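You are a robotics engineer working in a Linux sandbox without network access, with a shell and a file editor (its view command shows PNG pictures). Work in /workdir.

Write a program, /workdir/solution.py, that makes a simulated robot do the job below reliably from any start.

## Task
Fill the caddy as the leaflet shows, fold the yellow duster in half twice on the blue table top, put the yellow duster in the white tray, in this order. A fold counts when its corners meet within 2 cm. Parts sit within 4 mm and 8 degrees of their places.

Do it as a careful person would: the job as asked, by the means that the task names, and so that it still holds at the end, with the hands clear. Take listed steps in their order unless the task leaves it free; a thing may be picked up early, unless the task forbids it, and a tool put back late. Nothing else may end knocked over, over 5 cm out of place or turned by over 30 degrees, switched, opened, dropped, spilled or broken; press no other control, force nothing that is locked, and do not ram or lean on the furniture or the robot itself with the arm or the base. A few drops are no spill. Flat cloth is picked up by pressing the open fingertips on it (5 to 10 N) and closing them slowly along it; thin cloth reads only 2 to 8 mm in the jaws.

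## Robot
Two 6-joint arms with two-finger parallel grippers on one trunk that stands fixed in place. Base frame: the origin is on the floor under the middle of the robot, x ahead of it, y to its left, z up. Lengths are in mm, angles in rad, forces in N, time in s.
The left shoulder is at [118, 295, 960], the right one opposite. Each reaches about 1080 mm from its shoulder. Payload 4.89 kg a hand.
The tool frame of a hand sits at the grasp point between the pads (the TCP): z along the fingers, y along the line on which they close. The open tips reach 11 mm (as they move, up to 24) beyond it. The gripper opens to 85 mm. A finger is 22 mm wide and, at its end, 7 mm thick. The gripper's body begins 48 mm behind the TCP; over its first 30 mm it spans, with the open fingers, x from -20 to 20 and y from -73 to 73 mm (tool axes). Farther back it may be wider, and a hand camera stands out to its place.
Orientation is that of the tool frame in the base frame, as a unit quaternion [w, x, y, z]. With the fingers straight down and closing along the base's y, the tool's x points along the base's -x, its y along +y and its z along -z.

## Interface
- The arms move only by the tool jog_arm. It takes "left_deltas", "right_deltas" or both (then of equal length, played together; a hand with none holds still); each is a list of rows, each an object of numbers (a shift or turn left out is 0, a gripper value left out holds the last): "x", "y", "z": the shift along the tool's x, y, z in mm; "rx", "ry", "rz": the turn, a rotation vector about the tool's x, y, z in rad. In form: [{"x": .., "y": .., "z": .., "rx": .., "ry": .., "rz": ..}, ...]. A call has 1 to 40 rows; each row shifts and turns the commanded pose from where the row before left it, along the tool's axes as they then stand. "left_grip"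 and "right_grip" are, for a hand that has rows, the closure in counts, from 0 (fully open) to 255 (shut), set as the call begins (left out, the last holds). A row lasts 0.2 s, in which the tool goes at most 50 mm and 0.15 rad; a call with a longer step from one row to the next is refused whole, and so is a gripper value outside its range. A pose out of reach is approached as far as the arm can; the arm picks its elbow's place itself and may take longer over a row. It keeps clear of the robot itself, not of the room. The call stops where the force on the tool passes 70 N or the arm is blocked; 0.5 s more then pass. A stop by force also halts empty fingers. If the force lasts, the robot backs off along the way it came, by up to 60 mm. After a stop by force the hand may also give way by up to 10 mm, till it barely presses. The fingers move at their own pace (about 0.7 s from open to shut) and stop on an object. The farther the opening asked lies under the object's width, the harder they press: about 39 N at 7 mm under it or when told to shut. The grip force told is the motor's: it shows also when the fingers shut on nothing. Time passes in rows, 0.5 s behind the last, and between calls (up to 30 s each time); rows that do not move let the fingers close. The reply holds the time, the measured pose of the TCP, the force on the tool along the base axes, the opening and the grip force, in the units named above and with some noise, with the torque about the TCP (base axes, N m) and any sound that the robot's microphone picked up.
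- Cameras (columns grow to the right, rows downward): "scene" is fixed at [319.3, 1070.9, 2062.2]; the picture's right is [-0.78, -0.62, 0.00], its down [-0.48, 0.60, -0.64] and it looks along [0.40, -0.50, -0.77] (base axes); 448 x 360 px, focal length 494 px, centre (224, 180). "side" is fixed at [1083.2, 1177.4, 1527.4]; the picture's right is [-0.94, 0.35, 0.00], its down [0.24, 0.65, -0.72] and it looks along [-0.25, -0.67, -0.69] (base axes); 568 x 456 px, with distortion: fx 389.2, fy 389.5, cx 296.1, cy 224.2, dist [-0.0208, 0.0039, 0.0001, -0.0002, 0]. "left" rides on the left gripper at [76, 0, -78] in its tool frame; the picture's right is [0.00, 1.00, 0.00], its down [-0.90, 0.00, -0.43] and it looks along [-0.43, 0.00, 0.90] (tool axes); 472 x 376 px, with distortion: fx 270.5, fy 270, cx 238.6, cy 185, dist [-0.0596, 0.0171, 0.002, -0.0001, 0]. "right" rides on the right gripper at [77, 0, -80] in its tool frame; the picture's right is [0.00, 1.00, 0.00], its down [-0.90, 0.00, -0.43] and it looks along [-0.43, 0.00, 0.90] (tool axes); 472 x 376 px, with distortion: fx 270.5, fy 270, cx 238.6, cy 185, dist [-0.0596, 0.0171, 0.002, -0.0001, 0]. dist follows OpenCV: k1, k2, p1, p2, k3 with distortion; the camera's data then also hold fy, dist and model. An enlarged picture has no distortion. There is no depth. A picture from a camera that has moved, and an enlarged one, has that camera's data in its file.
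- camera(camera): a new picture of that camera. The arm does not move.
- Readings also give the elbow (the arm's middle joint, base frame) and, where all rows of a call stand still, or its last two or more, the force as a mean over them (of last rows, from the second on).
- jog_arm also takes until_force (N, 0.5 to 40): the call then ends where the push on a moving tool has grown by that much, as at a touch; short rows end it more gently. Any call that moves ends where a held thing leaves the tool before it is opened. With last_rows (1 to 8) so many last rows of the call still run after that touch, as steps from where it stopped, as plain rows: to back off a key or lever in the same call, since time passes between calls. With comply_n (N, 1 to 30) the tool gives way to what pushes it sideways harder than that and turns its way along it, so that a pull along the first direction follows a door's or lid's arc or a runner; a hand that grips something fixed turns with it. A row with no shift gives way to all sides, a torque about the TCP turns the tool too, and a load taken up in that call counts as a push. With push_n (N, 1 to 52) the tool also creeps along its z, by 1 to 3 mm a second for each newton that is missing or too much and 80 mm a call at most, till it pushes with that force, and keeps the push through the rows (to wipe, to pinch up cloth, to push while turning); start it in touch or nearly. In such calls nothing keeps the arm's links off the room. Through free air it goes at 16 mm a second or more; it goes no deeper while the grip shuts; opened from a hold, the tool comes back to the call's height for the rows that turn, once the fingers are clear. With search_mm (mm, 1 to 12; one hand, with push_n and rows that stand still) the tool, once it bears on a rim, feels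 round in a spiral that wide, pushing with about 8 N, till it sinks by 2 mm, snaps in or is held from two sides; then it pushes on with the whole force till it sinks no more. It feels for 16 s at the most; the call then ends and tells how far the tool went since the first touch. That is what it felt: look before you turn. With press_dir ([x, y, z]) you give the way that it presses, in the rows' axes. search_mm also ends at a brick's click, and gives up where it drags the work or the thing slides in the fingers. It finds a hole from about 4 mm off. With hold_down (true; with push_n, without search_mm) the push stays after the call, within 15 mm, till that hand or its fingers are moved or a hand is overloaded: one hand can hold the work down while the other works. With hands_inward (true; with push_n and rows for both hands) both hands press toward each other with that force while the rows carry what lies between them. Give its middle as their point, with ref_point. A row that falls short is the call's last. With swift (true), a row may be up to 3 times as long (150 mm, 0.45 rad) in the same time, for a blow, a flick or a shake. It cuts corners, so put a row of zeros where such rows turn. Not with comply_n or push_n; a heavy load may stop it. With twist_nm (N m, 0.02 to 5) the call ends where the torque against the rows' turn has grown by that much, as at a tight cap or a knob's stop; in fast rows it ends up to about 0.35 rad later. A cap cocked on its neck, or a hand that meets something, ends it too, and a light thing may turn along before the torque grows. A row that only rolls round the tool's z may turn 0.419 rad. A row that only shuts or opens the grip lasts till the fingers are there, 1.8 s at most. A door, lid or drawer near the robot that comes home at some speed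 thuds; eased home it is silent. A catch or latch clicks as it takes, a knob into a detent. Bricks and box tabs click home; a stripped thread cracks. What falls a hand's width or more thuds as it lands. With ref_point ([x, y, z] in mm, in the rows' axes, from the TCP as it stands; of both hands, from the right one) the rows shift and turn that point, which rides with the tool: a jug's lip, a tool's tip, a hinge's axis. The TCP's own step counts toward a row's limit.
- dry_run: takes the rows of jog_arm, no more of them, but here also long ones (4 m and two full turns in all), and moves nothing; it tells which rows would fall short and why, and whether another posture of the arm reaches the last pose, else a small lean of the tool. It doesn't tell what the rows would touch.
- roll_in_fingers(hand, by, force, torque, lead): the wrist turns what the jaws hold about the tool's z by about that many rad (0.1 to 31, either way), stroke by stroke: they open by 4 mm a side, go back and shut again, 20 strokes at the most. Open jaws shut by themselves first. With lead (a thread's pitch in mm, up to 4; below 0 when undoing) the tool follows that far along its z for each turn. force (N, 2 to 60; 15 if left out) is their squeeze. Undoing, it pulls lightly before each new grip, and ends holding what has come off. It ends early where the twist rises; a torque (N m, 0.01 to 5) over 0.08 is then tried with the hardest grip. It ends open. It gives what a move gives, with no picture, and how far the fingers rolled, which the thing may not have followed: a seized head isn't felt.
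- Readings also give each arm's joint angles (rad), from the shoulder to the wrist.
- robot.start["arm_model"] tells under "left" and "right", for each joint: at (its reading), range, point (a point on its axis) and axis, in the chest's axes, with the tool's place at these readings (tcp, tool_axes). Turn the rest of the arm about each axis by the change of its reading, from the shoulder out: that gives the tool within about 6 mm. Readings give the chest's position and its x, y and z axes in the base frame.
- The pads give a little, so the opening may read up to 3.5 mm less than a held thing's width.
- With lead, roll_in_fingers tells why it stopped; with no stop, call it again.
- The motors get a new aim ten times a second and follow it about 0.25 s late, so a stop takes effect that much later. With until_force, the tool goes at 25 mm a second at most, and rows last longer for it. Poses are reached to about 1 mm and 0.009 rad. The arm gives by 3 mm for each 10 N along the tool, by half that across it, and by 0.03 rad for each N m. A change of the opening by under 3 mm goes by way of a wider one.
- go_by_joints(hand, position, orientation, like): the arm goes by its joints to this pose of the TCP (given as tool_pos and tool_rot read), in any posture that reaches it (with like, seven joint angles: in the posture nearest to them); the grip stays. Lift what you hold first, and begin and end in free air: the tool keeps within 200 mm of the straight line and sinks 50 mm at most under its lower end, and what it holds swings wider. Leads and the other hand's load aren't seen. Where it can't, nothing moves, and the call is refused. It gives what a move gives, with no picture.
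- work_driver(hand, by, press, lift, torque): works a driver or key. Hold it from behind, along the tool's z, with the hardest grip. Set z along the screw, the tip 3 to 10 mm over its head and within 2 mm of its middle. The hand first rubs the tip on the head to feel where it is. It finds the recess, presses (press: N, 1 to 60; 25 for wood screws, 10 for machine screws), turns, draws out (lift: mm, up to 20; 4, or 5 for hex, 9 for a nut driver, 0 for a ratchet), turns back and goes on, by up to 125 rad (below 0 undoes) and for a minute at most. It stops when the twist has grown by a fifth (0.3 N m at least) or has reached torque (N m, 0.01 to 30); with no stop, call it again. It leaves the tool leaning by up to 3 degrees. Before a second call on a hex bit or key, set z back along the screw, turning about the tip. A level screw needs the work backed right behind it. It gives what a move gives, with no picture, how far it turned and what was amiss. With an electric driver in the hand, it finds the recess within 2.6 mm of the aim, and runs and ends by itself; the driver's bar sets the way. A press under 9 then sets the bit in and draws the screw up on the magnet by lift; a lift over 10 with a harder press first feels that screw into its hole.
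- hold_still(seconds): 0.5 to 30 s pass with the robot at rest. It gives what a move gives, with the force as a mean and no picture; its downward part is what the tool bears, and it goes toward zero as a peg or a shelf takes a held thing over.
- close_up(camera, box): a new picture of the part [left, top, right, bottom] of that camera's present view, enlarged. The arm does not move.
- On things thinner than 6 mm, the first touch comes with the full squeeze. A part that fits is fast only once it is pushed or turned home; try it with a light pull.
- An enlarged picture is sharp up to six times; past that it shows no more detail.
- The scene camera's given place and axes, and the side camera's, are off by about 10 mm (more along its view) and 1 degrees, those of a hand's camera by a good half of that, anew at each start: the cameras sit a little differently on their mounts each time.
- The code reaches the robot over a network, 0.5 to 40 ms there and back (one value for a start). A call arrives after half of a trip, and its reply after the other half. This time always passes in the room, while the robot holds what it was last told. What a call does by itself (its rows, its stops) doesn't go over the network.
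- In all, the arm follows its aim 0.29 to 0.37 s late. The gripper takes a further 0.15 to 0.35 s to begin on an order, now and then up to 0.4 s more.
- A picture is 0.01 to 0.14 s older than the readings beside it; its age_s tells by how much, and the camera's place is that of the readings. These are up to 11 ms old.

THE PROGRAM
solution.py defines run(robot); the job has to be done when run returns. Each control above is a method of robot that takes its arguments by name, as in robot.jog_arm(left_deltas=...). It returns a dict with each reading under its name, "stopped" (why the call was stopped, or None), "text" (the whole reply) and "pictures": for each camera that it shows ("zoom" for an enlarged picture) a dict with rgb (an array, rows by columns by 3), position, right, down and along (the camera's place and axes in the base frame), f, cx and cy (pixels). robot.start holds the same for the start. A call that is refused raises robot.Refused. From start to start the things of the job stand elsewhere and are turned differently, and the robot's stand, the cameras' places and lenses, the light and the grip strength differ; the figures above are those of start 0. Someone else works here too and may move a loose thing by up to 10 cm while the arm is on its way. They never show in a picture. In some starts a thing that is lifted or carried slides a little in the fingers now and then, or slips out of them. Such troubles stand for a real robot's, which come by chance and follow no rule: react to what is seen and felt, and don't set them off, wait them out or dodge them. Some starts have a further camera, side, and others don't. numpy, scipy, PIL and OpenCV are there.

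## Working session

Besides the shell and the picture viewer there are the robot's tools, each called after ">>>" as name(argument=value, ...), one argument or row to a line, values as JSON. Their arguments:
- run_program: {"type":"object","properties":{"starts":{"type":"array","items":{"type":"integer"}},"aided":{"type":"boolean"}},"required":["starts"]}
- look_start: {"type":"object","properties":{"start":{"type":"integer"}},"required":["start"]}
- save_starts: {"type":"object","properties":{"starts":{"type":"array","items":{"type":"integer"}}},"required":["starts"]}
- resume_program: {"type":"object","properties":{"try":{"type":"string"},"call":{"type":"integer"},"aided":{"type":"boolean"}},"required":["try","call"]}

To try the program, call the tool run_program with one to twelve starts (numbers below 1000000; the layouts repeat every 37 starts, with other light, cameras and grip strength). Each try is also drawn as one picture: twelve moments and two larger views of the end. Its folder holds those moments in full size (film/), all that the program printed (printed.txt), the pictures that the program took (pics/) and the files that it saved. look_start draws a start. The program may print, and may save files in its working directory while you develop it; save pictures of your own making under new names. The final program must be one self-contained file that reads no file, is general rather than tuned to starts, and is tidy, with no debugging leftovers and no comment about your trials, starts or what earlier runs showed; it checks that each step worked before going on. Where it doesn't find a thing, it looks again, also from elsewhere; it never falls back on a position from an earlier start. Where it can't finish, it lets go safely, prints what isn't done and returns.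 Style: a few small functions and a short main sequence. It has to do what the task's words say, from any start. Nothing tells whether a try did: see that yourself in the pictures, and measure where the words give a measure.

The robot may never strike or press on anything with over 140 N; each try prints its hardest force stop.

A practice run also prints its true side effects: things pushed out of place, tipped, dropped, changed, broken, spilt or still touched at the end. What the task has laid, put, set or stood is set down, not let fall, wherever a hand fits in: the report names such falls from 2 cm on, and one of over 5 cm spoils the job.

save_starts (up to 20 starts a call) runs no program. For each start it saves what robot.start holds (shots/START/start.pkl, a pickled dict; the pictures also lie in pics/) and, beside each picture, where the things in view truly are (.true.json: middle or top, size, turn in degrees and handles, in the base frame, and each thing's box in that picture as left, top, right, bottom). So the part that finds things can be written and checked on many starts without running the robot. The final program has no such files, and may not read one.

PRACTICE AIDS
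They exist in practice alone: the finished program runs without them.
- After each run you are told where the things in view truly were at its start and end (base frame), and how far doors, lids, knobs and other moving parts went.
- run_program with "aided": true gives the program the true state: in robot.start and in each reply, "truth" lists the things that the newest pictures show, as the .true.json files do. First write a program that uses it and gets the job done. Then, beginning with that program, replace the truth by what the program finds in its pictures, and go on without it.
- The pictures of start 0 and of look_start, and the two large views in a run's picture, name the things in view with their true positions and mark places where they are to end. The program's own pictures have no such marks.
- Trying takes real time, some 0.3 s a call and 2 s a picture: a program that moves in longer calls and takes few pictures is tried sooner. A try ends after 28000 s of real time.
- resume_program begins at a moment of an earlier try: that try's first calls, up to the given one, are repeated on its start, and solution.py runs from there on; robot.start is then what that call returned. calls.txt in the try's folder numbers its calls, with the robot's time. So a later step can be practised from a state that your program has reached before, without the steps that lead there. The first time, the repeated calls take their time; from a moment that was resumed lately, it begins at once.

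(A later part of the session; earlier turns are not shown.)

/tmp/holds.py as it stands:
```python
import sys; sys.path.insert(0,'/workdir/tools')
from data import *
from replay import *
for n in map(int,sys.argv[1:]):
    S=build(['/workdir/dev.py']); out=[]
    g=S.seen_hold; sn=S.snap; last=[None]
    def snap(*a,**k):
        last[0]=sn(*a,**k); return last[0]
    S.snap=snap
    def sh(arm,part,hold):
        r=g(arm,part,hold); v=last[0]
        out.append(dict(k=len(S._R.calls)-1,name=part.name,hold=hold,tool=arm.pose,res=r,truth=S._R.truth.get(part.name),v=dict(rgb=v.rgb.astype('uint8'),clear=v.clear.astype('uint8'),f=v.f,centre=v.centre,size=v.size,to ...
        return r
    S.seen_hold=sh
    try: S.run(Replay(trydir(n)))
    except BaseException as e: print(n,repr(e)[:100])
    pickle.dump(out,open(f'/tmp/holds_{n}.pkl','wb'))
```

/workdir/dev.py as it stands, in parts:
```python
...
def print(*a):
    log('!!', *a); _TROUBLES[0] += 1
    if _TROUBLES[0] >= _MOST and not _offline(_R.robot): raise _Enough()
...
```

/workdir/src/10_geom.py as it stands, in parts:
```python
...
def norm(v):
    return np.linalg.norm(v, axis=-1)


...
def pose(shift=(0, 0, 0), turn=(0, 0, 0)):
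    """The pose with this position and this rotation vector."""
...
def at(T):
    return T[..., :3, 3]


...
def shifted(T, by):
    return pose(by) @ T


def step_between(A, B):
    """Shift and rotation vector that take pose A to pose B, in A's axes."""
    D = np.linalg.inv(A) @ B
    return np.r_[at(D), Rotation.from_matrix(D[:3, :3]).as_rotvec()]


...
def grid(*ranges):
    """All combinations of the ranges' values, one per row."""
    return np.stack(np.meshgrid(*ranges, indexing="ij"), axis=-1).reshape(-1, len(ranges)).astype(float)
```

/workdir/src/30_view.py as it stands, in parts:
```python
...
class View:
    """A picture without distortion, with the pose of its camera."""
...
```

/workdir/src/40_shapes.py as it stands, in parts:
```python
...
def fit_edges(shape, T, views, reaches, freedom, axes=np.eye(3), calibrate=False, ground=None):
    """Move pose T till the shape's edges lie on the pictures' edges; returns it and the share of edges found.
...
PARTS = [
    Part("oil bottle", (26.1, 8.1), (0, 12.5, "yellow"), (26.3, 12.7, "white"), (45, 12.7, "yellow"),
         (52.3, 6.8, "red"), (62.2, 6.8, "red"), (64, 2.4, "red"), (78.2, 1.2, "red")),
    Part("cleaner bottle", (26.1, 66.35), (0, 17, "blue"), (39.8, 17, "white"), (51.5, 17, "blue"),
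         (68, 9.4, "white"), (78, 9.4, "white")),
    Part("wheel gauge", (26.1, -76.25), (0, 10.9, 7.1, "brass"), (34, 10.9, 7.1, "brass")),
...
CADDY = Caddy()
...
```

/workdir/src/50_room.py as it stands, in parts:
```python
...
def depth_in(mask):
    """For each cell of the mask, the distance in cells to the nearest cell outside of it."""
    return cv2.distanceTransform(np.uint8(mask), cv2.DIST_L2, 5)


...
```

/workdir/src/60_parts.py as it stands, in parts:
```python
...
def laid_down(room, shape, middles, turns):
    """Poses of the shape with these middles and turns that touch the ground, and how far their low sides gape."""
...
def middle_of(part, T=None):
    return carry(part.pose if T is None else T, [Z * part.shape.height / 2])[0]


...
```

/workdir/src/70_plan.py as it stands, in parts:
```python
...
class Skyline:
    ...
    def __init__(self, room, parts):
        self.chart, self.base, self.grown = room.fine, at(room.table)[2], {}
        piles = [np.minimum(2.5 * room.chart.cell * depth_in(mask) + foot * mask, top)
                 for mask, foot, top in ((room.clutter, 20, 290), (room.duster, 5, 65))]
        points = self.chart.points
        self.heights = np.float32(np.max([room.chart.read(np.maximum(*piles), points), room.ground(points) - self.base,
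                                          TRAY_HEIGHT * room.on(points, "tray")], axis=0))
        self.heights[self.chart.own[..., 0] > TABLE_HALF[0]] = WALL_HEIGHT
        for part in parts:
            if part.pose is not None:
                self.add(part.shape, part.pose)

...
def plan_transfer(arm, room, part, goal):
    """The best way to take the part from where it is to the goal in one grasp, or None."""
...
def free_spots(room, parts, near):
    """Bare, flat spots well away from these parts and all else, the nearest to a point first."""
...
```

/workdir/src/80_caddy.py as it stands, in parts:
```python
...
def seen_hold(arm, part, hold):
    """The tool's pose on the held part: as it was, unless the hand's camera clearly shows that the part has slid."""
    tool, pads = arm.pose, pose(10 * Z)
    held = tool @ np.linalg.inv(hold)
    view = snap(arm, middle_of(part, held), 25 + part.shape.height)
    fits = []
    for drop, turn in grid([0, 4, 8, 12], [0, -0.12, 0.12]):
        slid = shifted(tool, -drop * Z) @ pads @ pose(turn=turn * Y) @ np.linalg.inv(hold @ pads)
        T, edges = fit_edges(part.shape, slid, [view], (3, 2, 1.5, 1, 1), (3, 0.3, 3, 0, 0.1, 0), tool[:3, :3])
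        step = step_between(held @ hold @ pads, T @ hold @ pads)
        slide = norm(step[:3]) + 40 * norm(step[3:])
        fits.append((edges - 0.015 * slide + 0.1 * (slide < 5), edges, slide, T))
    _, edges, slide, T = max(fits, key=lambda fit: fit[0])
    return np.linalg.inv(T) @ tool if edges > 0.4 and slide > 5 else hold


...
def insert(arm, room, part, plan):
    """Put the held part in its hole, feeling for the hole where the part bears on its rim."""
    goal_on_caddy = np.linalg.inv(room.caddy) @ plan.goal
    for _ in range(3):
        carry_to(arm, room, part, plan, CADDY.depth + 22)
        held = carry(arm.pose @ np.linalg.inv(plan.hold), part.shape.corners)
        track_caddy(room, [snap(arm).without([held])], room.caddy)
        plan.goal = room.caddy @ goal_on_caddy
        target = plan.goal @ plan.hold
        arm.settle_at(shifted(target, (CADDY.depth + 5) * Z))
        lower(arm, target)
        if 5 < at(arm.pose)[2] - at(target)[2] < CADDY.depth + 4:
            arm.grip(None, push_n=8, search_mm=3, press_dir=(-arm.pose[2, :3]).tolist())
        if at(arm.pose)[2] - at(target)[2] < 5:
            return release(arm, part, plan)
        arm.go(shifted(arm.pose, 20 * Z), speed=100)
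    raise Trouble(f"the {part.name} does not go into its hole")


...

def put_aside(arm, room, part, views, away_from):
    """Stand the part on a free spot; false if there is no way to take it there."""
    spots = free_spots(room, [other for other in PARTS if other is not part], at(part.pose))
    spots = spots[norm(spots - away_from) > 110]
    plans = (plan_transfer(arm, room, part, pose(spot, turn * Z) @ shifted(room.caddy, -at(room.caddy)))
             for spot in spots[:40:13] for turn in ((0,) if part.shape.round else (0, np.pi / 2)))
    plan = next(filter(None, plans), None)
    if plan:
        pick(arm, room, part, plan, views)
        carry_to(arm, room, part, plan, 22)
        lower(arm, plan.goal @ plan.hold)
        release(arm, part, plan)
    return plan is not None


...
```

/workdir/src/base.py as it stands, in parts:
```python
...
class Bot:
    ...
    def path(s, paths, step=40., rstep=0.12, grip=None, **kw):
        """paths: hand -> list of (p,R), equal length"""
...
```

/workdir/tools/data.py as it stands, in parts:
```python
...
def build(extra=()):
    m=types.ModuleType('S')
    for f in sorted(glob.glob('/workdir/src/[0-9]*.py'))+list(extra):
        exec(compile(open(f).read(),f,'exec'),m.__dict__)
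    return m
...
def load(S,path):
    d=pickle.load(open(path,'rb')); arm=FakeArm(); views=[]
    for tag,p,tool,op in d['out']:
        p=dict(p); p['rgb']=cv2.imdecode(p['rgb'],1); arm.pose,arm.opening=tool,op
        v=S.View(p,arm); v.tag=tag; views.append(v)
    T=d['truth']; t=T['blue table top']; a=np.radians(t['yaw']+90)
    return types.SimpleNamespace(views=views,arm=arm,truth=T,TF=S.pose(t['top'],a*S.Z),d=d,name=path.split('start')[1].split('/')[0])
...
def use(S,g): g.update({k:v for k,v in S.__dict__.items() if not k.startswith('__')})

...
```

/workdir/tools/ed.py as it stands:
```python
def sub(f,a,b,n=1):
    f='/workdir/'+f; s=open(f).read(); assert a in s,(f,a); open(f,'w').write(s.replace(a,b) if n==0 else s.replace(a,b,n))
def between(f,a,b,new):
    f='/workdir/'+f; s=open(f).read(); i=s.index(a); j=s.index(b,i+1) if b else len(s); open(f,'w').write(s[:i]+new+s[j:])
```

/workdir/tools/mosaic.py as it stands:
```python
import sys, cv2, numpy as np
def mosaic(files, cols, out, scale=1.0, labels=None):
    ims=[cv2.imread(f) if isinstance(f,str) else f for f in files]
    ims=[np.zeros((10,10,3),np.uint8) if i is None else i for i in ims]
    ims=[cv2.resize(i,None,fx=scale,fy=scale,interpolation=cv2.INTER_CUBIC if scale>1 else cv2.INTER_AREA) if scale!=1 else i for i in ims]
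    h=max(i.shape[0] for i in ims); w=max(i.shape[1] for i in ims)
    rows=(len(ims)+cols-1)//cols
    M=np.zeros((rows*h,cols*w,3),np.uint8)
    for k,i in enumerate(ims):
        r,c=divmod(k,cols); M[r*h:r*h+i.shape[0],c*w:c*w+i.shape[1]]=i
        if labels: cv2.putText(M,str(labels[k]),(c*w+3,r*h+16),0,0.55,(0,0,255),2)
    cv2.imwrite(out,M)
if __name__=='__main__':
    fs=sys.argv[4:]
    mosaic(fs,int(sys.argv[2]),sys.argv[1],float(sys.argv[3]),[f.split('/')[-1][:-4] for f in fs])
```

```bash
cd /workdir; export OMP_NUM_THREADS=1; (python3 /tmp/holds.py 114 117 120 123 & python3 /tmp/holds.py 128 134 139 146; wait); cat > /tmp/b.py <<'E'
import sys; sys.path.insert(0,'/workdir/tools')
from data import *
S=build(); use(S,globals())
np.set_printoptions(suppress=True,precision=1,linewidth=200)
for f in sorted(glob.glob('/tmp/holds_*.pkl')):
  for o in pickle.load(open(f,'rb')):
    part=[p for p in PARTS if p.name==o['name']][0]
    v=View.__new__(View); v.__dict__.update(o['v']); v.arm=None; v.rgb=np.float32(v.rgb); v.clear=np.float32(v.clear)
    tool,hold=o['tool'],o['hold']; pads=pose(10*Z); held=tool@np.linalg.inv(hold)
    T0,e0=fit_edges(part.shape,held,[v],(3,2,1.5,1,1),(.4,.3,.4,0,.006,0),tool[:3,:3])
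    fits=[]
    for drop,turn in grid([0,4,8,12,16],[0,-.12,.12]):
        slid=shifted(tool,-drop*Z)@pads@pose(turn=turn*Y)@np.linalg.inv(hold@pads)
        T,e=fit_edges(part.shape,slid,[v],(3,2,1.5,1,1),(3,.3,3,0,.1,0),tool[:3,:3])
        st=step_between(held@hold@pads,T@hold@pads); fits.append((e,norm(st[:3])+40*norm(st[3:]),T))
    e,sl,T=max(fits,key=lambda f:f[0]-.015*f[1])
    tr=np.array(o['truth']['centre'])
    if e-e0>.05 or norm(middle_of(part,held)-tr)>2.5 or sl>4: print(f[-7:-4],o['k'],part.name[:9],'nom %.2f'%e0,middle_of(part,held)-tr,'stiff',middle_of(part,T0)-tr,'best %.2f %.1f'%(e,sl),middle_of(part,T)-tr)
E
python3 /tmp/b.py
```

```text
134 Stop()
146 Stop()
114 70 oil bottl nom 0.05 [-0.3  0.9  2.4] stiff [0.2 0.9 2. ] best 0.59 3.2 [ 0.8 -0.6 -0.1]
114 103 cleaner b nom 0.50 [ 0.3 -0.5  0. ] stiff [ 0.5 -0.4  0. ] best 0.64 0.6 [ 0.7 -0.2 -0.2]
114 134 wheel gau nom 0.59 [-0.3  0.7  0.1] stiff [-0.3  0.5 -0.1] best 0.73 3.5 [-0.2  2.  -2.3]
114 232 grease po nom 0.56 [0.5 0.4 0.1] stiff [ 0.4  0.5 -0.1] best 0.79 1.7 [ 1.1  0.7 -0.7]
117 72 oil bottl nom 0.47 [-0.9  0.2 -0.4] stiff [-0.3  0.1  0.2] best 0.62 3.7 [-2.1  0.1  2.1]
117 106 cleaner b nom 0.49 [ 0.5 -0.  -0.4] stiff [ 0.9 -0.1 -0.1] best 0.58 6.7 [ 4.3  0.  -2.3]
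117 178 wheel gau nom 0.23 [-0.6  0.1 -0.2] stiff [-0.7  0.3 -0.2] best 0.44 3.5 [-0.7  0.3 -3.5]
117 245 grease po nom 0.68 [-0.5  0.1 -0.5] stiff [0.2 0.1 0. ] best 0.81 1.8 [ 0.8  0.1 -0.4]
117 279 wheel bru nom 0.71 [-0.8  0.4  0.5] stiff [-0.4 -0.1  0.8] best 0.98 2.3 [-0.6  0.1  1.6]
117 313 abrasive  nom 0.73 [ 0.4 -0.2 -0.4] stiff [ 0.3 -0.2 -0.4] best 0.80 0.5 [ 0.2 -0.3 -0.6]
120 70 oil bottl nom 0.65 [-0.  -0.1  0.3] stiff [-0.   0.   0.2] best 0.76 2.5 [0.5 0.7 0.3]
120 102 cleaner b nom 0.58 [-0.1 -0.1  0.6] stiff [ 0.  -0.4  0.6] best 0.68 0.7 [ 0.  -0.4  0.8]
120 141 wheel gau nom 0.62 [-0.6  1.1  4.5] stiff [-0.8  1.3  4.3] best 0.82 3.5 [-0.   0.4  1.7]
120 175 graphite  nom 0.43 [ 0.4 -0.5 -0.4] stiff [ 0.4 -0.6 -0.2] best 0.50 4.6 [-1.9 -0.6  2.6]
120 207 grease po nom 0.71 [ 1.1 -0.1  0.4] stiff [ 0.8 -0.1  0.1] best 0.84 1.3 [ 1.  -0.1 -0.2]
120 241 wheel bru nom 0.71 [ 0.4 -1.1 -0.1] stiff [ 0.5 -1.2 -0. ] best 0.96 3.1 [-0.2 -0.4  1.3]
123 72 oil bottl nom 0.62 [-0.9 -0.4 -0.1] stiff [-0.7 -0.7  0.2] best 0.69 3.1 [-2.  -0.7  1.8]
123 105 cleaner b nom 0.18 [ 0.8  0.5 13.6] stiff [ 0.7  0.5 13.6] best 0.73 13.3 [-0.5  0.3  0.7]
123 137 wheel gau nom 0.54 [ 0.7 -0.5 -0.9] stiff [ 0.7 -0.7 -0.8] best 0.70 1.0 [ 0.8 -0.8 -0.9]
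123 171 graphite  nom 0.44 [ 0.4  0.1 -1.3] stiff [ 0.8  0.1 -1. ] best 0.55 3.7 [-1.2  0.   1. ]
123 211 grease po nom 0.62 [-0.3  0.8 -1.3] stiff [-0.1  0.6 -1.1] best 0.77 1.1 [-0.2  0.7 -0.6]
123 282 wheel bru nom 0.52 [-0.6  0.9  3.8] stiff [-1.5  1.5  3.2] best 0.79 3.7 [-1.9  1.9  3.2]
123 314 abrasive  nom 0.94 [-0.5  0.7 -0.1] stiff [-0.5  0.7 -0.5] best 0.99 0.6 [-0.7  0.9 -0.5]
123 335 abrasive  nom 0.86 [-0.2  0.1  1.7] stiff [-0.4  0.1  1.7] best 0.93 3.4 [-0.5 -0.1 -0.7]
128 72 oil bottl nom 0.64 [-1.3 -0.3 -0.1] stiff [-1.1 -0.1  1. ] best 0.81 3.0 [ 0.3 -0.2  1.2]
128 106 cleaner b nom 0.54 [ 1.  -0.4  0.8] stiff [ 1.3 -0.3  0.7] best 0.63 7.4 [ 5.3 -0.4 -2.2]
128 176 graphite  nom 0.47 [ 0.5 -0.2  0. ] stiff [ 1.  -0.1  0.4] best 0.57 3.3 [-0.8 -0.1  2.1]
128 209 grease po nom 0.61 [-0.7 -0.3  1.3] stiff [-0.5 -0.3  1.3] best 0.82 2.7 [ 0.7 -0.2 -0.5]
128 243 wheel bru nom 0.61 [ 0.4  0.4 -0.2] stiff [ 0.3  0.6 -0.2] best 0.79 1.7 [0.4 0.6 0.3]
128 278 abrasive  nom 0.93 [-0.7  0.2  2.1] stiff [-0.8  0.3  2. ] best 0.95 4.2 [-0.6  0.4 -0.5]
134 70 oil bottl nom 0.54 [ 1.5  0.8 -0.4] stiff [ 1.   0.9 -0.6] best 0.68 4.8 [-1.1  0.3  1.8]
134 143 cleaner b nom 0.20 [-0.1  0.5 -1.4] stiff [ 0.2  0.5 -1.2] best 0.38 3.1 [ 0.2  0.3 -1.5]
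134 174 wheel gau nom 0.63 [-0.3 -0.5 -0.6] stiff [-0.3  0.1 -0.5] best 0.75 5.1 [-0.3  1.4 -4.8]
134 282 grease po nom 0.79 [ 1.1  0.  -1.3] stiff [ 1.3  0.2 -1.1] best 0.85 1.5 [ 1.9  0.3 -1.6]
134 317 wheel bru nom 0.80 [-0.4  1.  -0.9] stiff [ 0.   1.  -0.9] best 0.86 2.0 [-0.1  1.3 -1.7]
139 70 oil bottl nom 0.30 [ 0.1  0.  -0. ] stiff [-0.2  0.1 -0.3] best 0.64 6.7 [-3.6  0.   2.3]
139 135 wheel gau nom 0.61 [ 1.1 -0.5 -0.3] stiff [ 0.9 -0.3 -0.4] best 0.91 4.6 [-0.4  1.   2.1]
139 166 graphite  nom 0.31 [0.3 0.1 0.9] stiff [0.1 0.1 0.9] best 0.42 2.5 [-0.8 -0.   2. ]
139 199 grease po nom 0.66 [ 0.1  0.4 -0.7] stiff [ 0.5  0.3 -0.2] best 0.81 1.7 [ 1.2  0.3 -0.8]
139 256 wheel bru nom 0.62 [-0.2  0.8  0.1] stiff [0.2 0.4 0.4] best 0.80 2.7 [-0.1  0.7  1.5]
146 72 oil bottl nom 0.24 [-1.7 -0.2 -0.9] stiff [-1.   0.2 -0.3] best 0.50 4.6 [-2.9 -0.1  2.4]
146 106 cleaner b nom 0.28 [-2.6 -1.8  0.6] stiff [-2.  -1.   1.3] best 0.31 1.6 [-1.7 -0.7  1.3]
146 140 wheel gau nom 0.65 [-1.   0.2  1.5] stiff [-1.4  0.2  1.2] best 0.78 1.9 [-1.9  0.3  1.6]
146 207 grease po nom 0.69 [-1.5 -0.9  0.4] stiff [-1.2 -0.4  0.7] best 0.81 1.7 [-0.7 -0.3  0.2]
```

```bash
cd /workdir; cat > /tmp/e.py <<'E'
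import sys; sys.path.insert(0,'tools')
from ed import *
sub('src/80_caddy.py','edges - 0.015 * slide + 0.1 * (slide < 5)','edges - 0.015 * slide + 0.05 * (slide < 5)')
sub('src/80_caddy.py','edges > 0.4 and slide > 5 else hold','edges > 0.4 and slide > 8 else hold')
sub('src/80_caddy.py','if 5 < at(arm.pose)[2] - at(target)[2] < CADDY.depth + 4:','if 9 < at(arm.pose)[2] - at(target)[2] < CADDY.depth + 8:')
sub('src/80_caddy.py','if at(arm.pose)[2] - at(target)[2] < 5:','if at(arm.pose)[2] - at(target)[2] < 9:')
between('src/80_caddy.py','def put_aside(','    plan = next(filter','''def put_aside(arm, room, part, views, away_from):
    """Stand the part on a free spot, or else lay it there with its top toward the robot; false if neither can be done."""
    spots = free_spots(room, [other for other in PARTS if other is not part], at(part.pose))
    spots = spots[norm(spots - away_from) > 110][:40:13]
    ways = [shifted(room.table, -at(room.table)) @ pose(turn=tilt * Y) @ pose(turn=turn * Z)
            for tilt, turn in grid([0, -np.pi / 2], [0] if part.shape.round else [0, np.pi / 2])]
    plans = (plan_transfer(arm, room, part, goal) for way in ways for goal in laid_down(room, part.shape, spots, way)[0])
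''')
between('src/70_plan.py','        piles = [np.minimum','        points = self.chart.points','''        behind = np.maximum.accumulate(room.clutter)
        piles = [np.minimum(2.5 * room.chart.cell * depth + foot * (depth > 0), top)
                 for depth, foot, top in ((np.cumsum(behind, axis=0), 20, 290), (depth_in(room.duster), 5, 65))]
''')
E
cat tools/ed.py; python3 /tmp/e.py; sed -n 14,24p src/70_plan.py; grep -n "def put_aside" -A16 src/80_caddy.py
```

```text
def sub(f,a,b,n=1):
    f='/workdir/'+f; s=open(f).read(); assert a in s,(f,a); open(f,'w').write(s.replace(a,b) if n==0 else s.replace(a,b,n))
def between(f,a,b,new):
    f='/workdir/'+f; s=open(f).read(); i=s.index(a); j=s.index(b,i+1) if b else len(s); open(f,'w').write(s[:i]+new+s[j:])
    def __init__(self, room, parts):
        self.chart, self.base, self.grown = room.fine, at(room.table)[2], {}
        behind = np.maximum.accumulate(room.clutter)
        piles = [np.minimum(2.5 * room.chart.cell * depth + foot * (depth > 0), top)
                 for depth, foot, top in ((np.cumsum(behind, axis=0), 20, 290), (depth_in(room.duster), 5, 65))]
        points = self.chart.points
        self.heights = np.float32(np.max([room.chart.read(np.maximum(*piles), points), room.ground(points) - self.base,
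                                          TRAY_HEIGHT * room.on(points, "tray")], axis=0))
        self.heights[self.chart.own[..., 0] > TABLE_HALF[0]] = WALL_HEIGHT
        for part in parts:
            if part.pose is not None:
90:def put_aside(arm, room, part, views, away_from):
91-    """Stand the part on a free spot, or else lay it there with its top toward the robot; false if neither can be done."""
92-    spots = free_spots(room, [other for other in PARTS if other is not part], at(part.pose))
93-    spots = spots[norm(spots - away_from) > 110][:40:13]
94-    ways = [shifted(room.table, -at(room.table)) @ pose(turn=tilt * Y) @ pose(turn=turn * Z)
95-            for tilt, turn in grid([0, -np.pi / 2], [0] if part.shape.round else [0, np.pi / 2])]
96-    plans = (plan_transfer(arm, room, part, goal) for way in ways for goal in laid_down(room, part.shape, spots, way)[0])
97-    plan = next(filter(None, plans), None)
98-    if plan:
99-        pick(arm, room, part, plan, views)
100-        carry_to(arm, room, part, plan, 22)
101-        lower(arm, plan.goal @ plan.hold)
102-        release(arm, part, plan)
103-    return plan is not None
104-
105-
106-def make_room(arm, room, part):
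```

```bash
cd /workdir; cat src/kin0.py src/base.py | cut -c1-220; ls runs/009_start20 runs/010_start20 runs/009_start20/film
```

```text
SIDE = {'left': 1., 'right': -1.}
def shoulder(h): return np.array([60., 420. * SIDE[h], 960.])

def arm_frame(h, p, z):
    w = p - 242. * z - shoulder(h)
    rho = np.hypot(w[0], w[1])
    phi = np.arctan2(w[1], w[0]) + SIDE[h] * np.arcsin(min(1., 134. / rho))
    r = np.array([np.cos(phi), np.sin(phi), 0.]); n = np.array([-r[1], r[0], 0.])
    a = unit(np.cross(z, n))
    k = w - 100. * a
    return a, np.hypot(k @ r, k[2])

def roll_of(h, p, R):
    a, _ = arm_frame(h, p, R[:, 2])
    return np.arctan2(-R[:, 2] @ np.cross(a, -R[:, 0]), a @ -R[:, 0])

def with_roll(h, p, z, q):
    a, _ = arm_frame(h, p, z)
    x = -(turn(-z * q) @ a)
    return np.column_stack([x, np.cross(z, x), z])

def reach_pose(h, p, yaw, lean_dir=None, minlean=0):
    """least lean that reaches; lean about the closing axis if lean_dir=='x'"""
    p = np.asarray(p, float); d = p - shoulder(h); head = np.arctan2(d[1], d[0])
    if lean_dir == 'x': head = yaw if np.cos(yaw - head) > 0 else yaw + np.pi
    for l in np.radians(np.arange(minlean, 91, 3)):
        R = down(yaw, l, head)
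        if arm_frame(h, p, R[:, 2])[1] < 800: return R
    print('UNREACHABLE', h, p)
    return R

def travel(b, goals, step=40., **kw):
    """goals: hand -> list of (p,R); roll-aware interpolation"""
    cur = {h: b.pose(h) for h in goals}; out = {h: [] for h in goals}
    for k in range(len(next(iter(goals.values())))):
        n = 1; seg = {}
        for h in goals:
            p0, R0 = cur[h]; p1, R1 = goals[h][k]; p1 = np.asarray(p1, float)
            q0, q1 = roll_of(h, p0, R0), np.clip(roll_of(h, p1, R1), -3.0, 3.0)
            seg[h] = (p0, p1, R0[:, 2], R1[:, 2], q0, q1); cur[h] = (p1, R1)
            n = max(n, np.linalg.norm(p1 - p0) / step, (abs(q1 - q0) + np.linalg.norm(R1[:, 2] - R0[:, 2])) / .11)
        n = int(np.ceil(n))
        for h in goals:
            p0, p1, z0, z1, q0, q1 = seg[h]
            for t in np.arange(1, n + 1) / n:
                p = p0 + t * (p1 - p0); z = unit(z0 + t * (z1 - z0))
                out[h].append((p, with_roll(h, p, z, q0 + t * (q1 - q0))))
    return b.path(out, step=49., rstep=.149, **kw)

LOG = open('log.txt', 'w')
class X(Bot):
    def __init__(s, robot):
        super().__init__(robot); s.t0 = time.time()
        s.T = {t['name']: t for t in s.last['truth']}
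        t = s.T.get('blue table top') or (s.cam('scene') and s.true('blue table top')); s.a = np.radians(t['yaw'] + 90); s.R = rz(s.a); s.o = np.array(t['top'])
        s.yaw = {}
    def W(s, p): return s.o + s.R @ np.asarray(p, float)
    def L(s, p): return (np.asarray(p, float) - s.o) @ s.R
    def corners(s):
        d = s.true('yellow duster')
        if d is None: s.cam('scene'); d = s.true('yellow duster')
        return s.L(d['own_corners'])
    def log(s, tag, *a):
        d = s.true('yellow duster') or {}
        print(tag, 'n%d t%.0f r%.0f' % (s.n, s.last['time_s'], time.time() - s.t0), 'w %.1f %.1f' % (s.width('left'), s.width('right')),
              str(s.L(d['own_corners']).round().astype(int).tolist()).replace(' ', '') if d else '', d.get('lies_open'), *a, file=LOG, flush=True)
    def at(s, h): return s.L(s.pose(h)[0])
    def mv(s, step=40., grip=None, **goals):
        g = {}
        for h, L in goals.items():
            g[h] = []
            for q in L:
                if len(q) > 3: s.yaw[h] = np.radians(q[3]) + s.a
                p = s.W(q[:3]); g[h].append((p, reach_pose(h, p, s.yaw.get(h, 0.))))
        return travel(s, g, step=step, grip=grip)
    def pick_yaw(s, h, p, yaw):
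        c = [yaw, yaw + np.pi]
        return min(c, key=lambda y: abs(roll_of(h, p, down(y))))
    def pinch(s, h, g, yaw, gap=130, push=7, flip=True):
        p = s.W([g[0], g[1], 0]); yaw = yaw + s.a
        if flip: yaw = s.pick_yaw(h, p, yaw)
        s.yaw[h] = yaw
        R = reach_pose(h, p + [0, 0, 60], yaw, 'x'); tip = lambda z: p + [0, 0, z] - 23 * R[:, 2]
        q = s.pose(h)[0]
        travel(s, {h: [(tip(max(90, q[2] - 790)), reach_pose(h, tip(max(90, q[2] - 790)), yaw)), (tip(50), R)]}, grip=gap)
        s.go(h, tip(12), R)
        s.go(h, tip(-12), R, until_force=4, step=5)
        s.grip(h, 255, n=6, push_n=push)
    def shot(s, size=620, z=0): s.zoom_at('scene', s.W([-130, 0, z]), size)
    def clear_parts(s):
        h = 'left' if abs(s.a) < .1 else 'right'; k = 0
        for n in ['cleaner bottle', 'oil bottle', 'wheel gauge', 'grease pot', 'abrasive block', 'wheel brush']:
            t = s.T.get(n)
            if t and s.L(t['centre'])[1] < 150:
                p = np.array(t['centre']); p[2] = max(t['foot_top_z'][1] - 15, 765)
                yaw = s.pick_yaw(h, p, np.radians(t['yaw'])); R = reach_pose(h, p + [0, 0, 60], yaw, 'x')
                travel(s, {h: [(p + [0, 0, 170], R), (p + [0, 0, 50], R)]}, grip=40); s.go(h, p, R); s.grip(h, 255)
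                q = s.W([-260 + 0 * k, 425 + 55 * k, p[2] - 738]); k += 1
                travel(s, {h: [(p + [0, 0, 150], R), (q + [0, 0, 150], reach_pose(h, q + [0, 0, 150], yaw)), (q + [0, 0, 2], R)]}); s.grip(h, 40); s.go(h, q + [0, 0, 150], R)
import numpy as np, cv2, pickle, time
from scipy.spatial.transform import Rotation as Rot

UP = np.array([0., 0., 1.])
DOWN = np.diag([-1., 1., -1.])

def unit(v):
    v = np.asarray(v, float)
    return v / np.linalg.norm(v, axis=-1, keepdims=True)

def turn(vec):
    return Rot.from_rotvec(vec).as_matrix()

def rz(a):
    return turn([0, 0, a])

def rotvec(R):
    return Rot.from_matrix(R).as_rotvec()

def down(yaw=0., lean=0., toward=0.):
    """yaw 0: camera on the -x side. lean: finger tips swing toward the heading."""
    return turn(lean * np.array([np.sin(toward), -np.cos(toward), 0])) @ rz(yaw) @ DOWN

class Bot:
    def __init__(s, robot):
        s.r = robot; s.last = dict(robot.start); s.n = 0
    def upd(s, rep):
        s.last.update(rep); s.n += 1
        if rep.get('stopped') and 'as much as was asked' not in rep['stopped']: print('  stopped:', s.n, rep['stopped'][:90])
        return rep
    def pose(s, h):
        w, x, y, z = s.last[h + '_tool_rot']
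        return np.array(s.last[h + '_tool_pos'], float), Rot.from_quat([x, y, z, w]).as_matrix()
    def width(s, h): return s.last[h + '_grip_width']
    def force(s, h): return np.array(s.last[h + '_ft_force'])
    def path(s, paths, step=40., rstep=0.12, grip=None, **kw):
        """paths: hand -> list of (p,R), equal length"""
        cur = {h: s.pose(h) for h in paths}; rows = {h: [] for h in paths}
        for k in range(len(next(iter(paths.values())))):
            n = 1
            for h in paths:
                p, R = paths[h][k]; R = cur[h][1] if R is None else R
                n = max(n, int(np.ceil(np.linalg.norm(p - cur[h][0]) / step)), int(np.ceil(np.linalg.norm(rotvec(cur[h][1].T @ R)) / rstep)))
            for h in paths:
                p, R = paths[h][k]; p = np.asarray(p, float); p0, R0 = cur[h]; R = R0 if R is None else R
                w = rotvec(R0.T @ R) / n
                for i in range(n):
                    d = (R0 @ turn(w * i)).T @ (p - p0) / n
                    rows[h].append(dict(zip(('x', 'y', 'z', 'rx', 'ry', 'rz'), map(float, [*d, *w]))))
                cur[h] = (p, R)
        N = len(next(iter(rows.values())))
        for i in range(0, N, 40):
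            a = {h + '_deltas': rows[h][i:i + 40] for h in rows}
            if grip is not None and i == 0: a.update({h + '_grip': int(grip) for h in rows})
            rep = s.upd(s.r.jog_arm(**a, **kw))
            if rep.get('stopped'): break
        return rep
    def go(s, h, p, R=None, **kw):
        return s.path({h: [(np.asarray(p, float), R)]}, **kw)
    def grip(s, hs, c, n=1, **kw):
        hs = [hs] if isinstance(hs, str) else hs
        a = {}
        for h in hs: a[h + '_deltas'] = [{}] * n if n > 1 else [{'x': 0}]; a[h + '_grip'] = int(c)
        return s.upd(s.r.jog_arm(**a, **kw))
    def cam(s, c):
        rep = s.r.camera(camera=c); s.n += 1
        if 'truth' in rep: s.last['truth'] = rep['truth']
        return rep['pictures'][c]
    def zoom(s, c, box):
        rep = s.r.close_up(camera=c, box=[float(b) for b in box]); s.n += 1
        if 'truth' in rep: s.last['truth'] = rep['truth']
        return rep['pictures']['zoom']
    def true(s, name):
        for t in s.last['truth']:
            if t['name'] == name: return t
    def zoom_at(s, c, p, size):
        v = s.__dict__.setdefault('fix', {}).get(c)
        if v is None: v = s.fix[c] = (s.r.start.get('pictures') or {}).get(c) or s.cam(c)
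        if c in ('left', 'right'):
            q, R = s.pose(c); v = dict(v, position=q + R @ [76, 0, -78], right=R[:, 1], down=R @ [-.9027, 0, -.4303], along=R @ [-.4303, 0, .9027])
        d = np.asarray(p) - v['position']; z = d @ v['along']
        u = v['cx'] + v['f'] * (d @ v['right']) / z; w = v['cy'] + v['f'] * (d @ v['down']) / z
        r = v['f'] * size / z / 2; H, W = v['rgb'].shape[:2]
        return s.zoom(c, [max(0, u - r), max(0, w - r), min(W, u + r), min(H, w + r)])
runs/009_start20:
calls.txt
film
film.png
log.txt
pics
printed.txt
solution.py

runs/009_start20/film:
00_43s.png
01_48s.png
02_54s.png
03_62s.png
04_73s.png
05_79s.png
06_86s.png
07_92s.png
08_94s.png
09_101s.png
10_107s.png
11_111s.png

runs/010_start20:
calls.txt
film
film.png
log.txt
pics
printed.txt
solution.py
```

```bash
cd /workdir; cat runs/009_start20/log.txt | cut -c1-170; tail -32 runs/009_start20/solution.py | cut -c1-230; ls runs/009_start20/pics | tr '\n' ' '; cat runs/010_start20/log.txt | cut -c1-170; tail -22 runs/010_start20/solution.py | cut -c1-200
```

```text
start n0 t62 r0 w 42.2 41.8 [[-135,-6,1],[-54,-205,19],[-291,4,2],[-94,168,56]] 0.49
pinched n9 t84 r71 w 2.7 2.5 [[-137,-12,1],[-111,-199,19],[-291,4,79],[-113,159,37]] 0.45 {'left': np.float64(0.0), 'right': np.float64(1.9513027039072615)}
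hang n11 t92 r114 w 2.0 2.5 [[-326,-153,44],[-301,-137,363],[-302,104,350],[-269,143,42]] 0.07
down n17 t103 r152 w 2.2 4.4 [[-273,-173,1],[7,-156,21],[-4,121,11],[-240,154,1]] 0.86
free n23 t110 r176 w 41.9 41.6 [[-271,-175,1],[53,-170,15],[54,153,14],[-240,153,1]] 0.94
        if flip: yaw = s.pick_yaw(h, p, yaw)
        s.yaw[h] = yaw
        R = reach_pose(h, p + [0, 0, 60], yaw, 'x'); tip = lambda z: p + [0, 0, z] - 23 * R[:, 2]
        q = s.pose(h)[0]
        travel(s, {h: [(tip(max(90, q[2] - 790)), reach_pose(h, tip(max(90, q[2] - 790)), yaw)), (tip(50), R)]}, grip=gap)
        s.go(h, tip(12), R)
        s.go(h, tip(-12), R, until_force=4, step=5)
        s.grip(h, 255, n=6, push_n=push)
    def shot(s, size=620, z=0): s.zoom_at('scene', s.W([-130, 0, z]), size)
    def clear_parts(s):
        h = 'left' if abs(s.a) < .1 else 'right'; k = 0
        for n in ['cleaner bottle', 'oil bottle', 'wheel gauge', 'grease pot', 'abrasive block', 'wheel brush']:
            t = s.T.get(n)
            if t and s.L(t['centre'])[1] < 150:
                p = np.array(t['centre']); p[2] = max(t['foot_top_z'][1] - 15, 765)
                yaw = s.pick_yaw(h, p, np.radians(t['yaw'])); R = reach_pose(h, p + [0, 0, 60], yaw, 'x')
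                travel(s, {h: [(p + [0, 0, 170], R), (p + [0, 0, 50], R)]}, grip=40); s.go(h, p, R); s.grip(h, 255)
                q = s.W([-260 + 0 * k, 425 + 55 * k, p[2] - 738]); k += 1
                travel(s, {h: [(p + [0, 0, 150], R), (q + [0, 0, 150], reach_pose(h, q + [0, 0, 150], yaw)), (q + [0, 0, 2], R)]}); s.grip(h, 40); s.go(h, q + [0, 0, 150], R)
def run(robot):
    b=X(robot); A,B='left','right'
    C=b.corners(); b.log('start')
    u=np.array([1,0,0.]); b.pinch(A,C[2]+u*18,0.); 
    b.mv(**{A:[(-273,4,100)]})
    C=b.corners(); u=unit([-.4,1,0]); b.pinch(B,C[1]+u*20,np.arctan2(u[1],u[0])); b.log('pinched',b.yaw)
    b.mv(25,**{A:[(-273,40,200)],B:[(-130,-180,200)]})
    w=140; y0=-15
    H=lambda x,z:{A:[(x,y0+w,z,45)],B:[(x,y0-w,z,-45)]}
    b.mv(25,**H(-290,370)); robot.hold_still(seconds=1.5); b.log('hang'); b.shot(700,150)
    b.mv(20,**H(-330,320)); b.mv(20,**H(-250,280)); b.mv(20,**H(-40,75)); b.mv(15,**H(5,32)); b.log('down'); b.shot()
    b.cam(A); b.cam(B)
    b.grip([A,B],130); b.mv(**H(5,150)); b.mv(**{A:[(-200,0,330,0)],B:[(-420,-330,330)]}); b.log('free'); b.cam(A)
041_left.json 041_left.png 058_scene.json 058_scene.png 059_zoom.json 059_zoom.png 065_zoom.json 065_zoom.png 066_left.json 066_left.png 067_right.json 067_right.png 072_left.json 072_left.png start n0 t110 r0 w 42.2 41.8 [[-271,-175,1],[53,-170,15],[54,153,14],[-240,153,1]] 0.94
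pinched n9 t134 r81 w 0.0 3.0 [[-272,-176,15],[45,-176,14],[52,151,13],[-246,137,1]] 0.92 {'left': np.float64(-0.7853981633974483), 'right': np.float64(0.7853981633974483
pulled n11 t135 r90 w 0.0 3.0 [[-307,-189,31],[8,-200,12],[44,122,13],[-256,124,1]] 0.91
over n12 t141 r123 w 0.0 3.0 [[-16,-198,15],[26,-201,15],[39,126,1],[-225,0,3]] 0.57 [ 31. 108.  30.] [  -6. -186.   33.]
open n15 t142 r134 w 41.5 41.7 [[15,-192,38],[26,-201,14],[39,125,9],[-225,0,3]] 0.56
free n17 t147 r144 w 41.5 41.7 [[38,-196,16],[27,-202,13],[39,125,9],[-225,0,3]] 0.57
pinch2 n22 t158 r183 w 4.4 41.7 [[40,-196,18],[27,-202,13],[33,127,9],[-214,-9,4]] 0.54
mid n24 t159 r188 w 0.0 41.7 [[40,-196,18],[27,-202,13],[32,128,9],[-214,-9,3]] 0.54
over n27 t162 r196 w 0.0 41.7 [[40,-196,18],[27,-202,13],[32,128,9],[-214,-9,3]] 0.54
free n30 t166 r201 w 41.8 41.7 [[40,-196,18],[27,-202,13],[32,128,9],[-214,-9,3]] 0.54
                p = np.array(t['centre']); p[2] = max(t['foot_top_z'][1] - 15, 765)
                yaw = s.pick_yaw(h, p, np.radians(t['yaw'])); R = reach_pose(h, p + [0, 0, 60], yaw, 'x')
                travel(s, {h: [(p + [0, 0, 170], R), (p + [0, 0, 50], R)]}, grip=40); s.go(h, p, R); s.grip(h, 255)
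                q = s.W([-260 + 0 * k, 425 + 55 * k, p[2] - 738]); k += 1
                travel(s, {h: [(p + [0, 0, 150], R), (q + [0, 0, 150], reach_pose(h, q + [0, 0, 150], yaw)), (q + [0, 0, 2], R)]}); s.grip(h, 40); s.go(h, q + [0, 0, 150], R)
def run(robot):
    b=X(robot); A,B='left','right'
    C=b.corners(); b.log('start')
    u=unit([1,-1,0]); b.pinch(A,C[3]+u*20,np.arctan2(u[1],u[0])); b.mv(**{A:[(-262,132,45)]})
    u=unit([1,1,0]); b.pinch(B,C[0]+u*20,np.arctan2(u[1],u[0])); b.log('pinched',b.yaw); b.cam(B)
    b.mv(15,**{A:[(-290,125,45)],B:[(-290,-172,45)]}); b.log('pulled')
    C=b.corners()
    s0={A:b.at(A),B:b.at(B)}; e={A:C[2]+[-14,-14,0],B:C[1]+[-14,14,0]}
    P={h:[tuple(np.r_[(s0[h]+t*(e[h]-s0[h]))[:2],z]) for t,z in ((.15,85),(.35,125),(.55,130),(.8,85),(1,33))] for h in (A,B)}
    b.mv(20,**P); b.log('over',b.at(A).round(),b.at(B).round()); b.cam(A); b.cam(B)
    b.grip([A,B],130); b.log('open'); b.mv(**{h:[tuple(b.at(h)+[0,0,100])] for h in (A,B)}); b.mv(**{A:[(-150,0,330,0)],B:[(-420,-330,330)]}); b.log('free'); b.cam(A)
    # second fold, one hand, from +y to -y
    C=b.corners(); x=(C[2][0]+C[3][0])/2-82; ya=(C[2][1]+C[3][1])/2; yb=(C[0][1]+C[1][1])/2
    b.pinch(A,[x,ya-14],np.pi/2*0); b.log('pinch2'); b.cam(A)
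    b.mv(20,**{A:[(x,ya-14+t*(yb-ya+28),z) for t,z in ((.15,80),(.35,120))]}); b.log('mid'); b.shot(500)
    b.mv(20,**{A:[(x,ya-14+t*(yb-ya+28),z) for t,z in ((.55,130),(.8,85),(1,36))]}); b.log('over'); b.cam(A)
    b.grip(A,130); b.mv(**{A:[tuple(b.at(A)+[0,0,100]),(-150,-50,280,0)]}); b.log('free'); b.cam(A)
```

View /workdir/runs/009_start20/film.png

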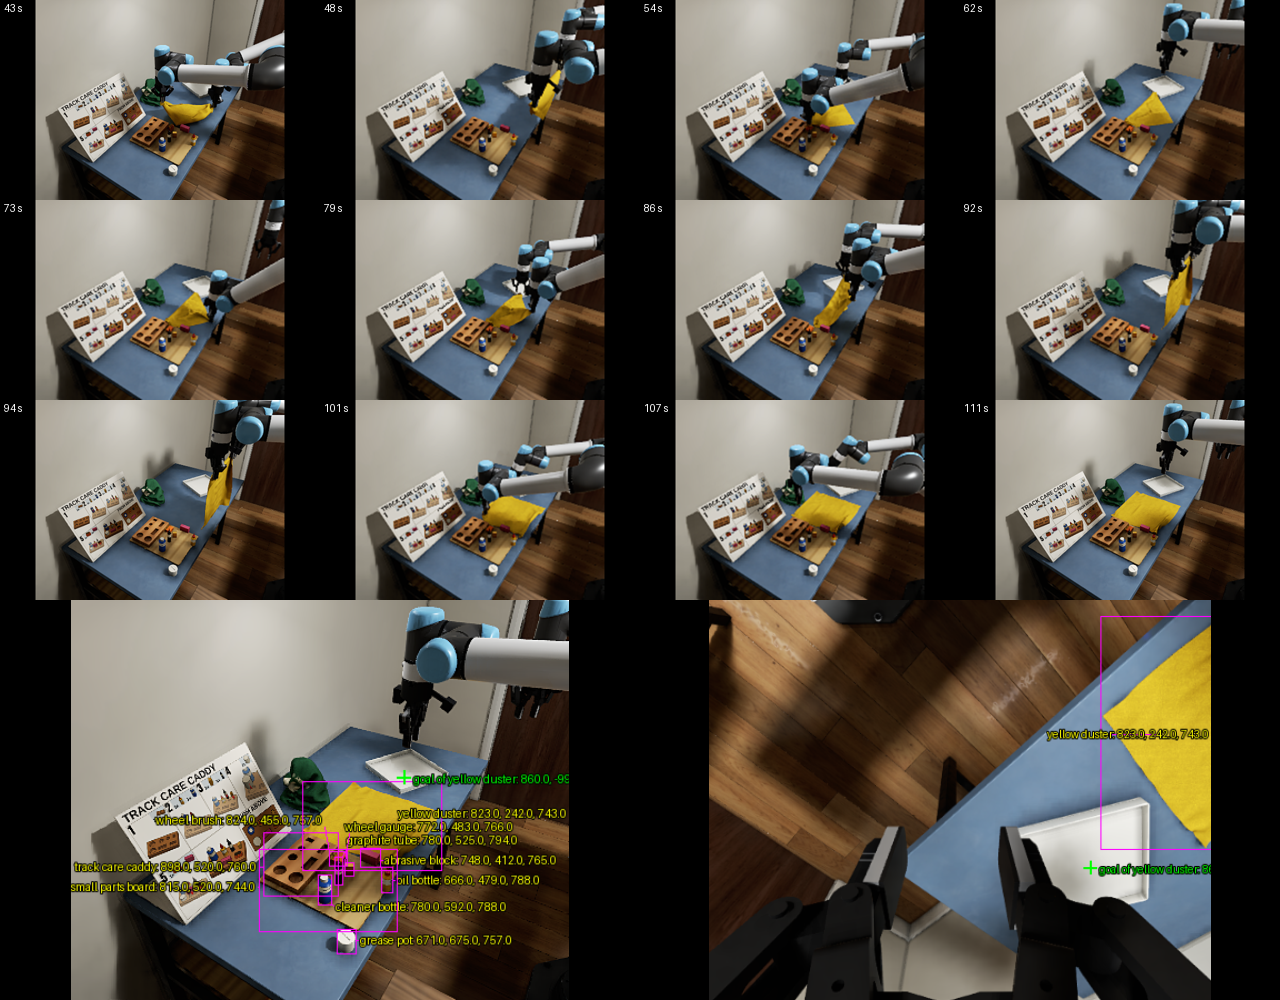

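```bash
cd /workdir; for d in 007_start2 007_start20 007_start22 008_start20 011_start34 012_start34; do echo "== $d"; cut -c1-150 runs/$d/log.txt; ls runs/$d/pics/*.png | xargs -n1 basename | tr '\n' ' '; echo; done; tail -14 runs/008_start20/solution.py | cut -c1-220;  tail -14 runs/012_start34/solution.py | cut -c1-220
```

```text
== 007_start2
pinch1 n12 t24 r62 w 85.2 0.1 [[-265,408,1],[-120,236,47],[-205,83,1],[-272,215,10]] 0.34
laid1 n14 t36 r81 w 85.2 0.1 [[-265,408,1],[-120,236,47],[-205,83,1],[-272,215,10]] 0.34
pinch2 n20 t49 r113 w 0.0 0.1 [[-265,408,1],[-119,238,45],[-205,83,1],[-272,215,10]] 0.34
tent n21 t54 r122 w 0.0 0.1 [[-265,408,1],[-119,238,45],[-205,83,1],[-272,215,10]] 0.34
swag n23 t56 r129 w 0.0 0.1 [[-265,408,1],[-119,238,45],[-205,83,1],[-272,215,10]] 0.34 120
half n26 t61 r136 w 0.0 0.1 [[-265,408,1],[-119,238,45],[-205,83,1],[-272,215,10]] 0.34
down n28 t63 r142 w 0.0 0.1 [[-265,408,1],[-119,238,45],[-205,83,1],[-272,215,10]] 0.34
free n31 t68 r148 w 41.8 41.7 [[-265,408,1],[-119,238,45],[-205,83,1],[-272,215,10]] 0.34
000_left.png 000_right.png 000_scene.png 000_side.png 022_zoom.png 031_zoom.png 034_zoom.png 038_zoom.png 044_zoom.png 
== 007_start20
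pinch1 n11 t24 r39 w 1.3 85.1 [[-115,-30,1],[-71,-97,23],[-240,-59,1],[-224,43,1]] 0.23
laid1 n13 t34 r145 w 1.3 85.1 [[-89,-69,3],[-249,-155,1],[-88,18,1],[-16,148,109]] 0.41
pinch2 n18 t43 r208 w 1.3 1.4 [[-88,-67,1],[-247,-151,1],[-87,18,1],[-18,146,108]] 0.4
tent n19 t46 r222 w 1.3 1.4 [[-92,-43,54],[-293,-158,260],[-150,10,43],[0,162,249]] 0.26
swag n21 t48 r243 w 1.3 1.4 [[-77,-96,40],[-145,-112,305],[-76,-90,42],[-42,21,291]] 0.13 80
half n24 t54 r272 w 1.3 1.4 [[-77,-87,3],[-236,-59,145],[-77,-81,1],[-102,112,131]] 0.23
down n26 t57 r294 w 1.3 1.4 [[-81,-92,3],[-335,-101,11],[-80,-85,1],[-67,199,32]] 0.39
free n29 t65 r315 w 41.7 41.8 [[-81,-92,3],[-330,-85,-16],[-80,-85,1],[-70,192,32]] 0.4
000_left.png 000_right.png 000_scene.png 000_side.png 020_zoom.png 028_zoom.png 031_zoom.png 035_zoom.png 042_zoom.png 
== 007_start22
pinch1 n11 t24 r43 w 2.6 85.1 [[-115,-30,1],[-71,-97,23],[-240,-59,1],[-225,32,10]] 0.22
laid1 n13 t34 r99 w 2.6 85.1 [[-215,20,7],[-192,-22,1],[-180,11,22],[-27,142,134]] 0.22
pinch2 n18 t44 r151 w 2.6 11.7 [[-203,8,2],[-194,-21,1],[-177,6,33],[-27,142,134]] 0.21
tent n19 t47 r170 w 2.6 0.1 [[-86,127,1],[-153,-3,1],[46,160,1],[-11,157,267]] 0.19
swag n21 t48 r187 w 2.6 0.1 [[7,44,32],[-149,16,2],[45,22,48],[-20,45,317]] 0.12 120
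half n24 t54 r213 w 2.6 0.1 [[10,62,1],[-148,15,2],[19,24,1],[-83,134,157]] 0.22
down n26 t56 r230 w 2.6 0.1 [[10,62,1],[-148,15,2],[19,24,1],[-69,197,42]] 0.26
free n29 t63 r245 w 41.3 41.7 [[10,62,1],[-148,15,2],[19,24,1],[-63,205,36]] 0.27
000_left.png 000_right.png 000_scene.png 000_side.png 020_zoom.png 028_zoom.png 032_zoom.png 036_zoom.png 042_zoom.png 
== 008_start20
start n0 t46 r0 w 1.5 1.5 [[-92,-43,54],[-293,-158,260],[-150,10,43],[0,162,249]] 0.26 {'left': np.float64(-0.9129922167875191), 'right': np.float64(0
down n5 t56 r52 w 0.0 1.5 [[-135,-6,1],[-66,-210,29],[-291,4,2],[-106,197,44]] 0.48
free n8 t62 r67 w 42.3 41.5 [[-135,-6,1],[-54,-205,19],[-291,4,2],[-94,168,56]] 0.49
040_left.png 
== 011_start34
000_left.png 000_right.png 000_scene.png 000_side.png 003_zoom.png 007_zoom.png 011_zoom.png 015_zoom.png 018_zoom.png 022_zoom.png 025_zoom.png 029_zoom.png 032_zoom.png 036_zoom.png 039_zoom.png 
== 012_start34
000_left.png 000_right.png 000_scene.png 000_side.png 003_zoom.png 007_zoom.png 011_zoom.png 015_zoom.png 018_zoom.png 022_zoom.png 026_zoom.png 029_zoom.png 033_zoom.png 036_zoom.png 040_zoom.png 048_zoom.png 052_zoom.png 055_zoom.png 059_zoom.png 
                p = np.array(t['centre']); p[2] = max(t['foot_top_z'][1] - 15, 765)
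                yaw = s.pick_yaw(h, p, np.radians(t['yaw'])); R = reach_pose(h, p + [0, 0, 60], yaw, 'x')
                travel(s, {h: [(p + [0, 0, 170], R), (p + [0, 0, 50], R)]}, grip=40); s.go(h, p, R); s.grip(h, 255)
                q = s.W([-260 + 0 * k, 425 + 55 * k, p[2] - 738]); k += 1
                travel(s, {h: [(p + [0, 0, 150], R), (q + [0, 0, 150], reach_pose(h, q + [0, 0, 150], yaw)), (q + [0, 0, 2], R)]}); s.grip(h, 40); s.go(h, q + [0, 0, 150], R)
def run(robot):
    b=X(robot); A,B='left','right'
    for h in (A,B):
        R=b.pose(h)[1]; b.yaw[h]=np.arctan2(-R[1,0],-R[0,0])
    b.log('start',b.yaw)
    b.yaw[A]+=np.pi/4; b.yaw[B]+=np.pi/4
    H=lambda x,z:{A:[(x,195,z)],B:[(x,-215,z)]}
    b.mv(30,**H(-330,280)); b.mv(20,**H(-320,240)); b.mv(20,**H(-250,215)); b.mv(20,**H(-100,70)); b.mv(20,**H(-70,45)); b.log('down')
    b.grip([A,B],130); b.mv(**H(-70,150)); b.mv(**{A:[(-200,0,330,0)],B:[(-420,-330,330)]}); b.log('free'); b.cam(A)
    b=X(robot); h='left'
    for yaw,pitch in ((0,0),(1.2,.35),(-1.2,.35),(0,.5)):
        look(b,h,b.W([-32,270,31]),290,yaw,pitch,230)
    for n in ['cleaner bottle','oil bottle','graphite tube','wheel gauge','grease pot','abrasive block','wheel brush']:
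        look(b,h,b.T[n]['centre'],260,0,.75,105 if b.T[n]['size'][2]>50 else 70)
    # gripper seen by the other hand
    travel(b,{'right':[(np.array([560,-100,1060.]),down(0))]}); b.go('right',[560,-100,1060.],down(0))
    R=down(-np.pi/2,np.radians(65),-np.pi/2)
    travel(b,{h:[(np.array([450,330,1150.]),down(-1.)),(np.array([560,350,1100.]),R)]}); b.grip(h,0,n=2)
    out=[]
    for yaw,g,size in ((0,0,300),(np.pi/2,0,240),(np.pi/2,130,240),(np.pi/2,255,240)):
        travel(b,{'right':[(np.array([560,-100,1060.]),down(yaw))]},grip=g); b.grip('right',g,n=5)
        v=b.zoom_at(h,[560,-100,1140],size); out.append((v,b.pose('right'),b.width('right')))
    pickle.dump(out,open('grip.pkl','wb'))
```

```bash
cd /workdir; python3 tools/mosaic.py view/a.png 4 0.8 runs/007_start20/pics/0[2-4]*_zoom.png runs/008_start20/pics/040_left.png runs/009_start20/pics/0{59_zoom,65_zoom,66_left,67_right,72_left}.png runs/010_start20/pics/*t.png; ls runs/010_start20/pics/
```

```text
075_left.json
075_left.png
088_right.json
088_right.png
091_left.json
091_left.png
092_right.json
092_right.png
097_left.json
097_left.png
103_left.json
103_left.png
106_scene.json
106_scene.png
107_zoom.json
107_zoom.png
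109_left.json
109_left.png
112_left.json
112_left.png
```

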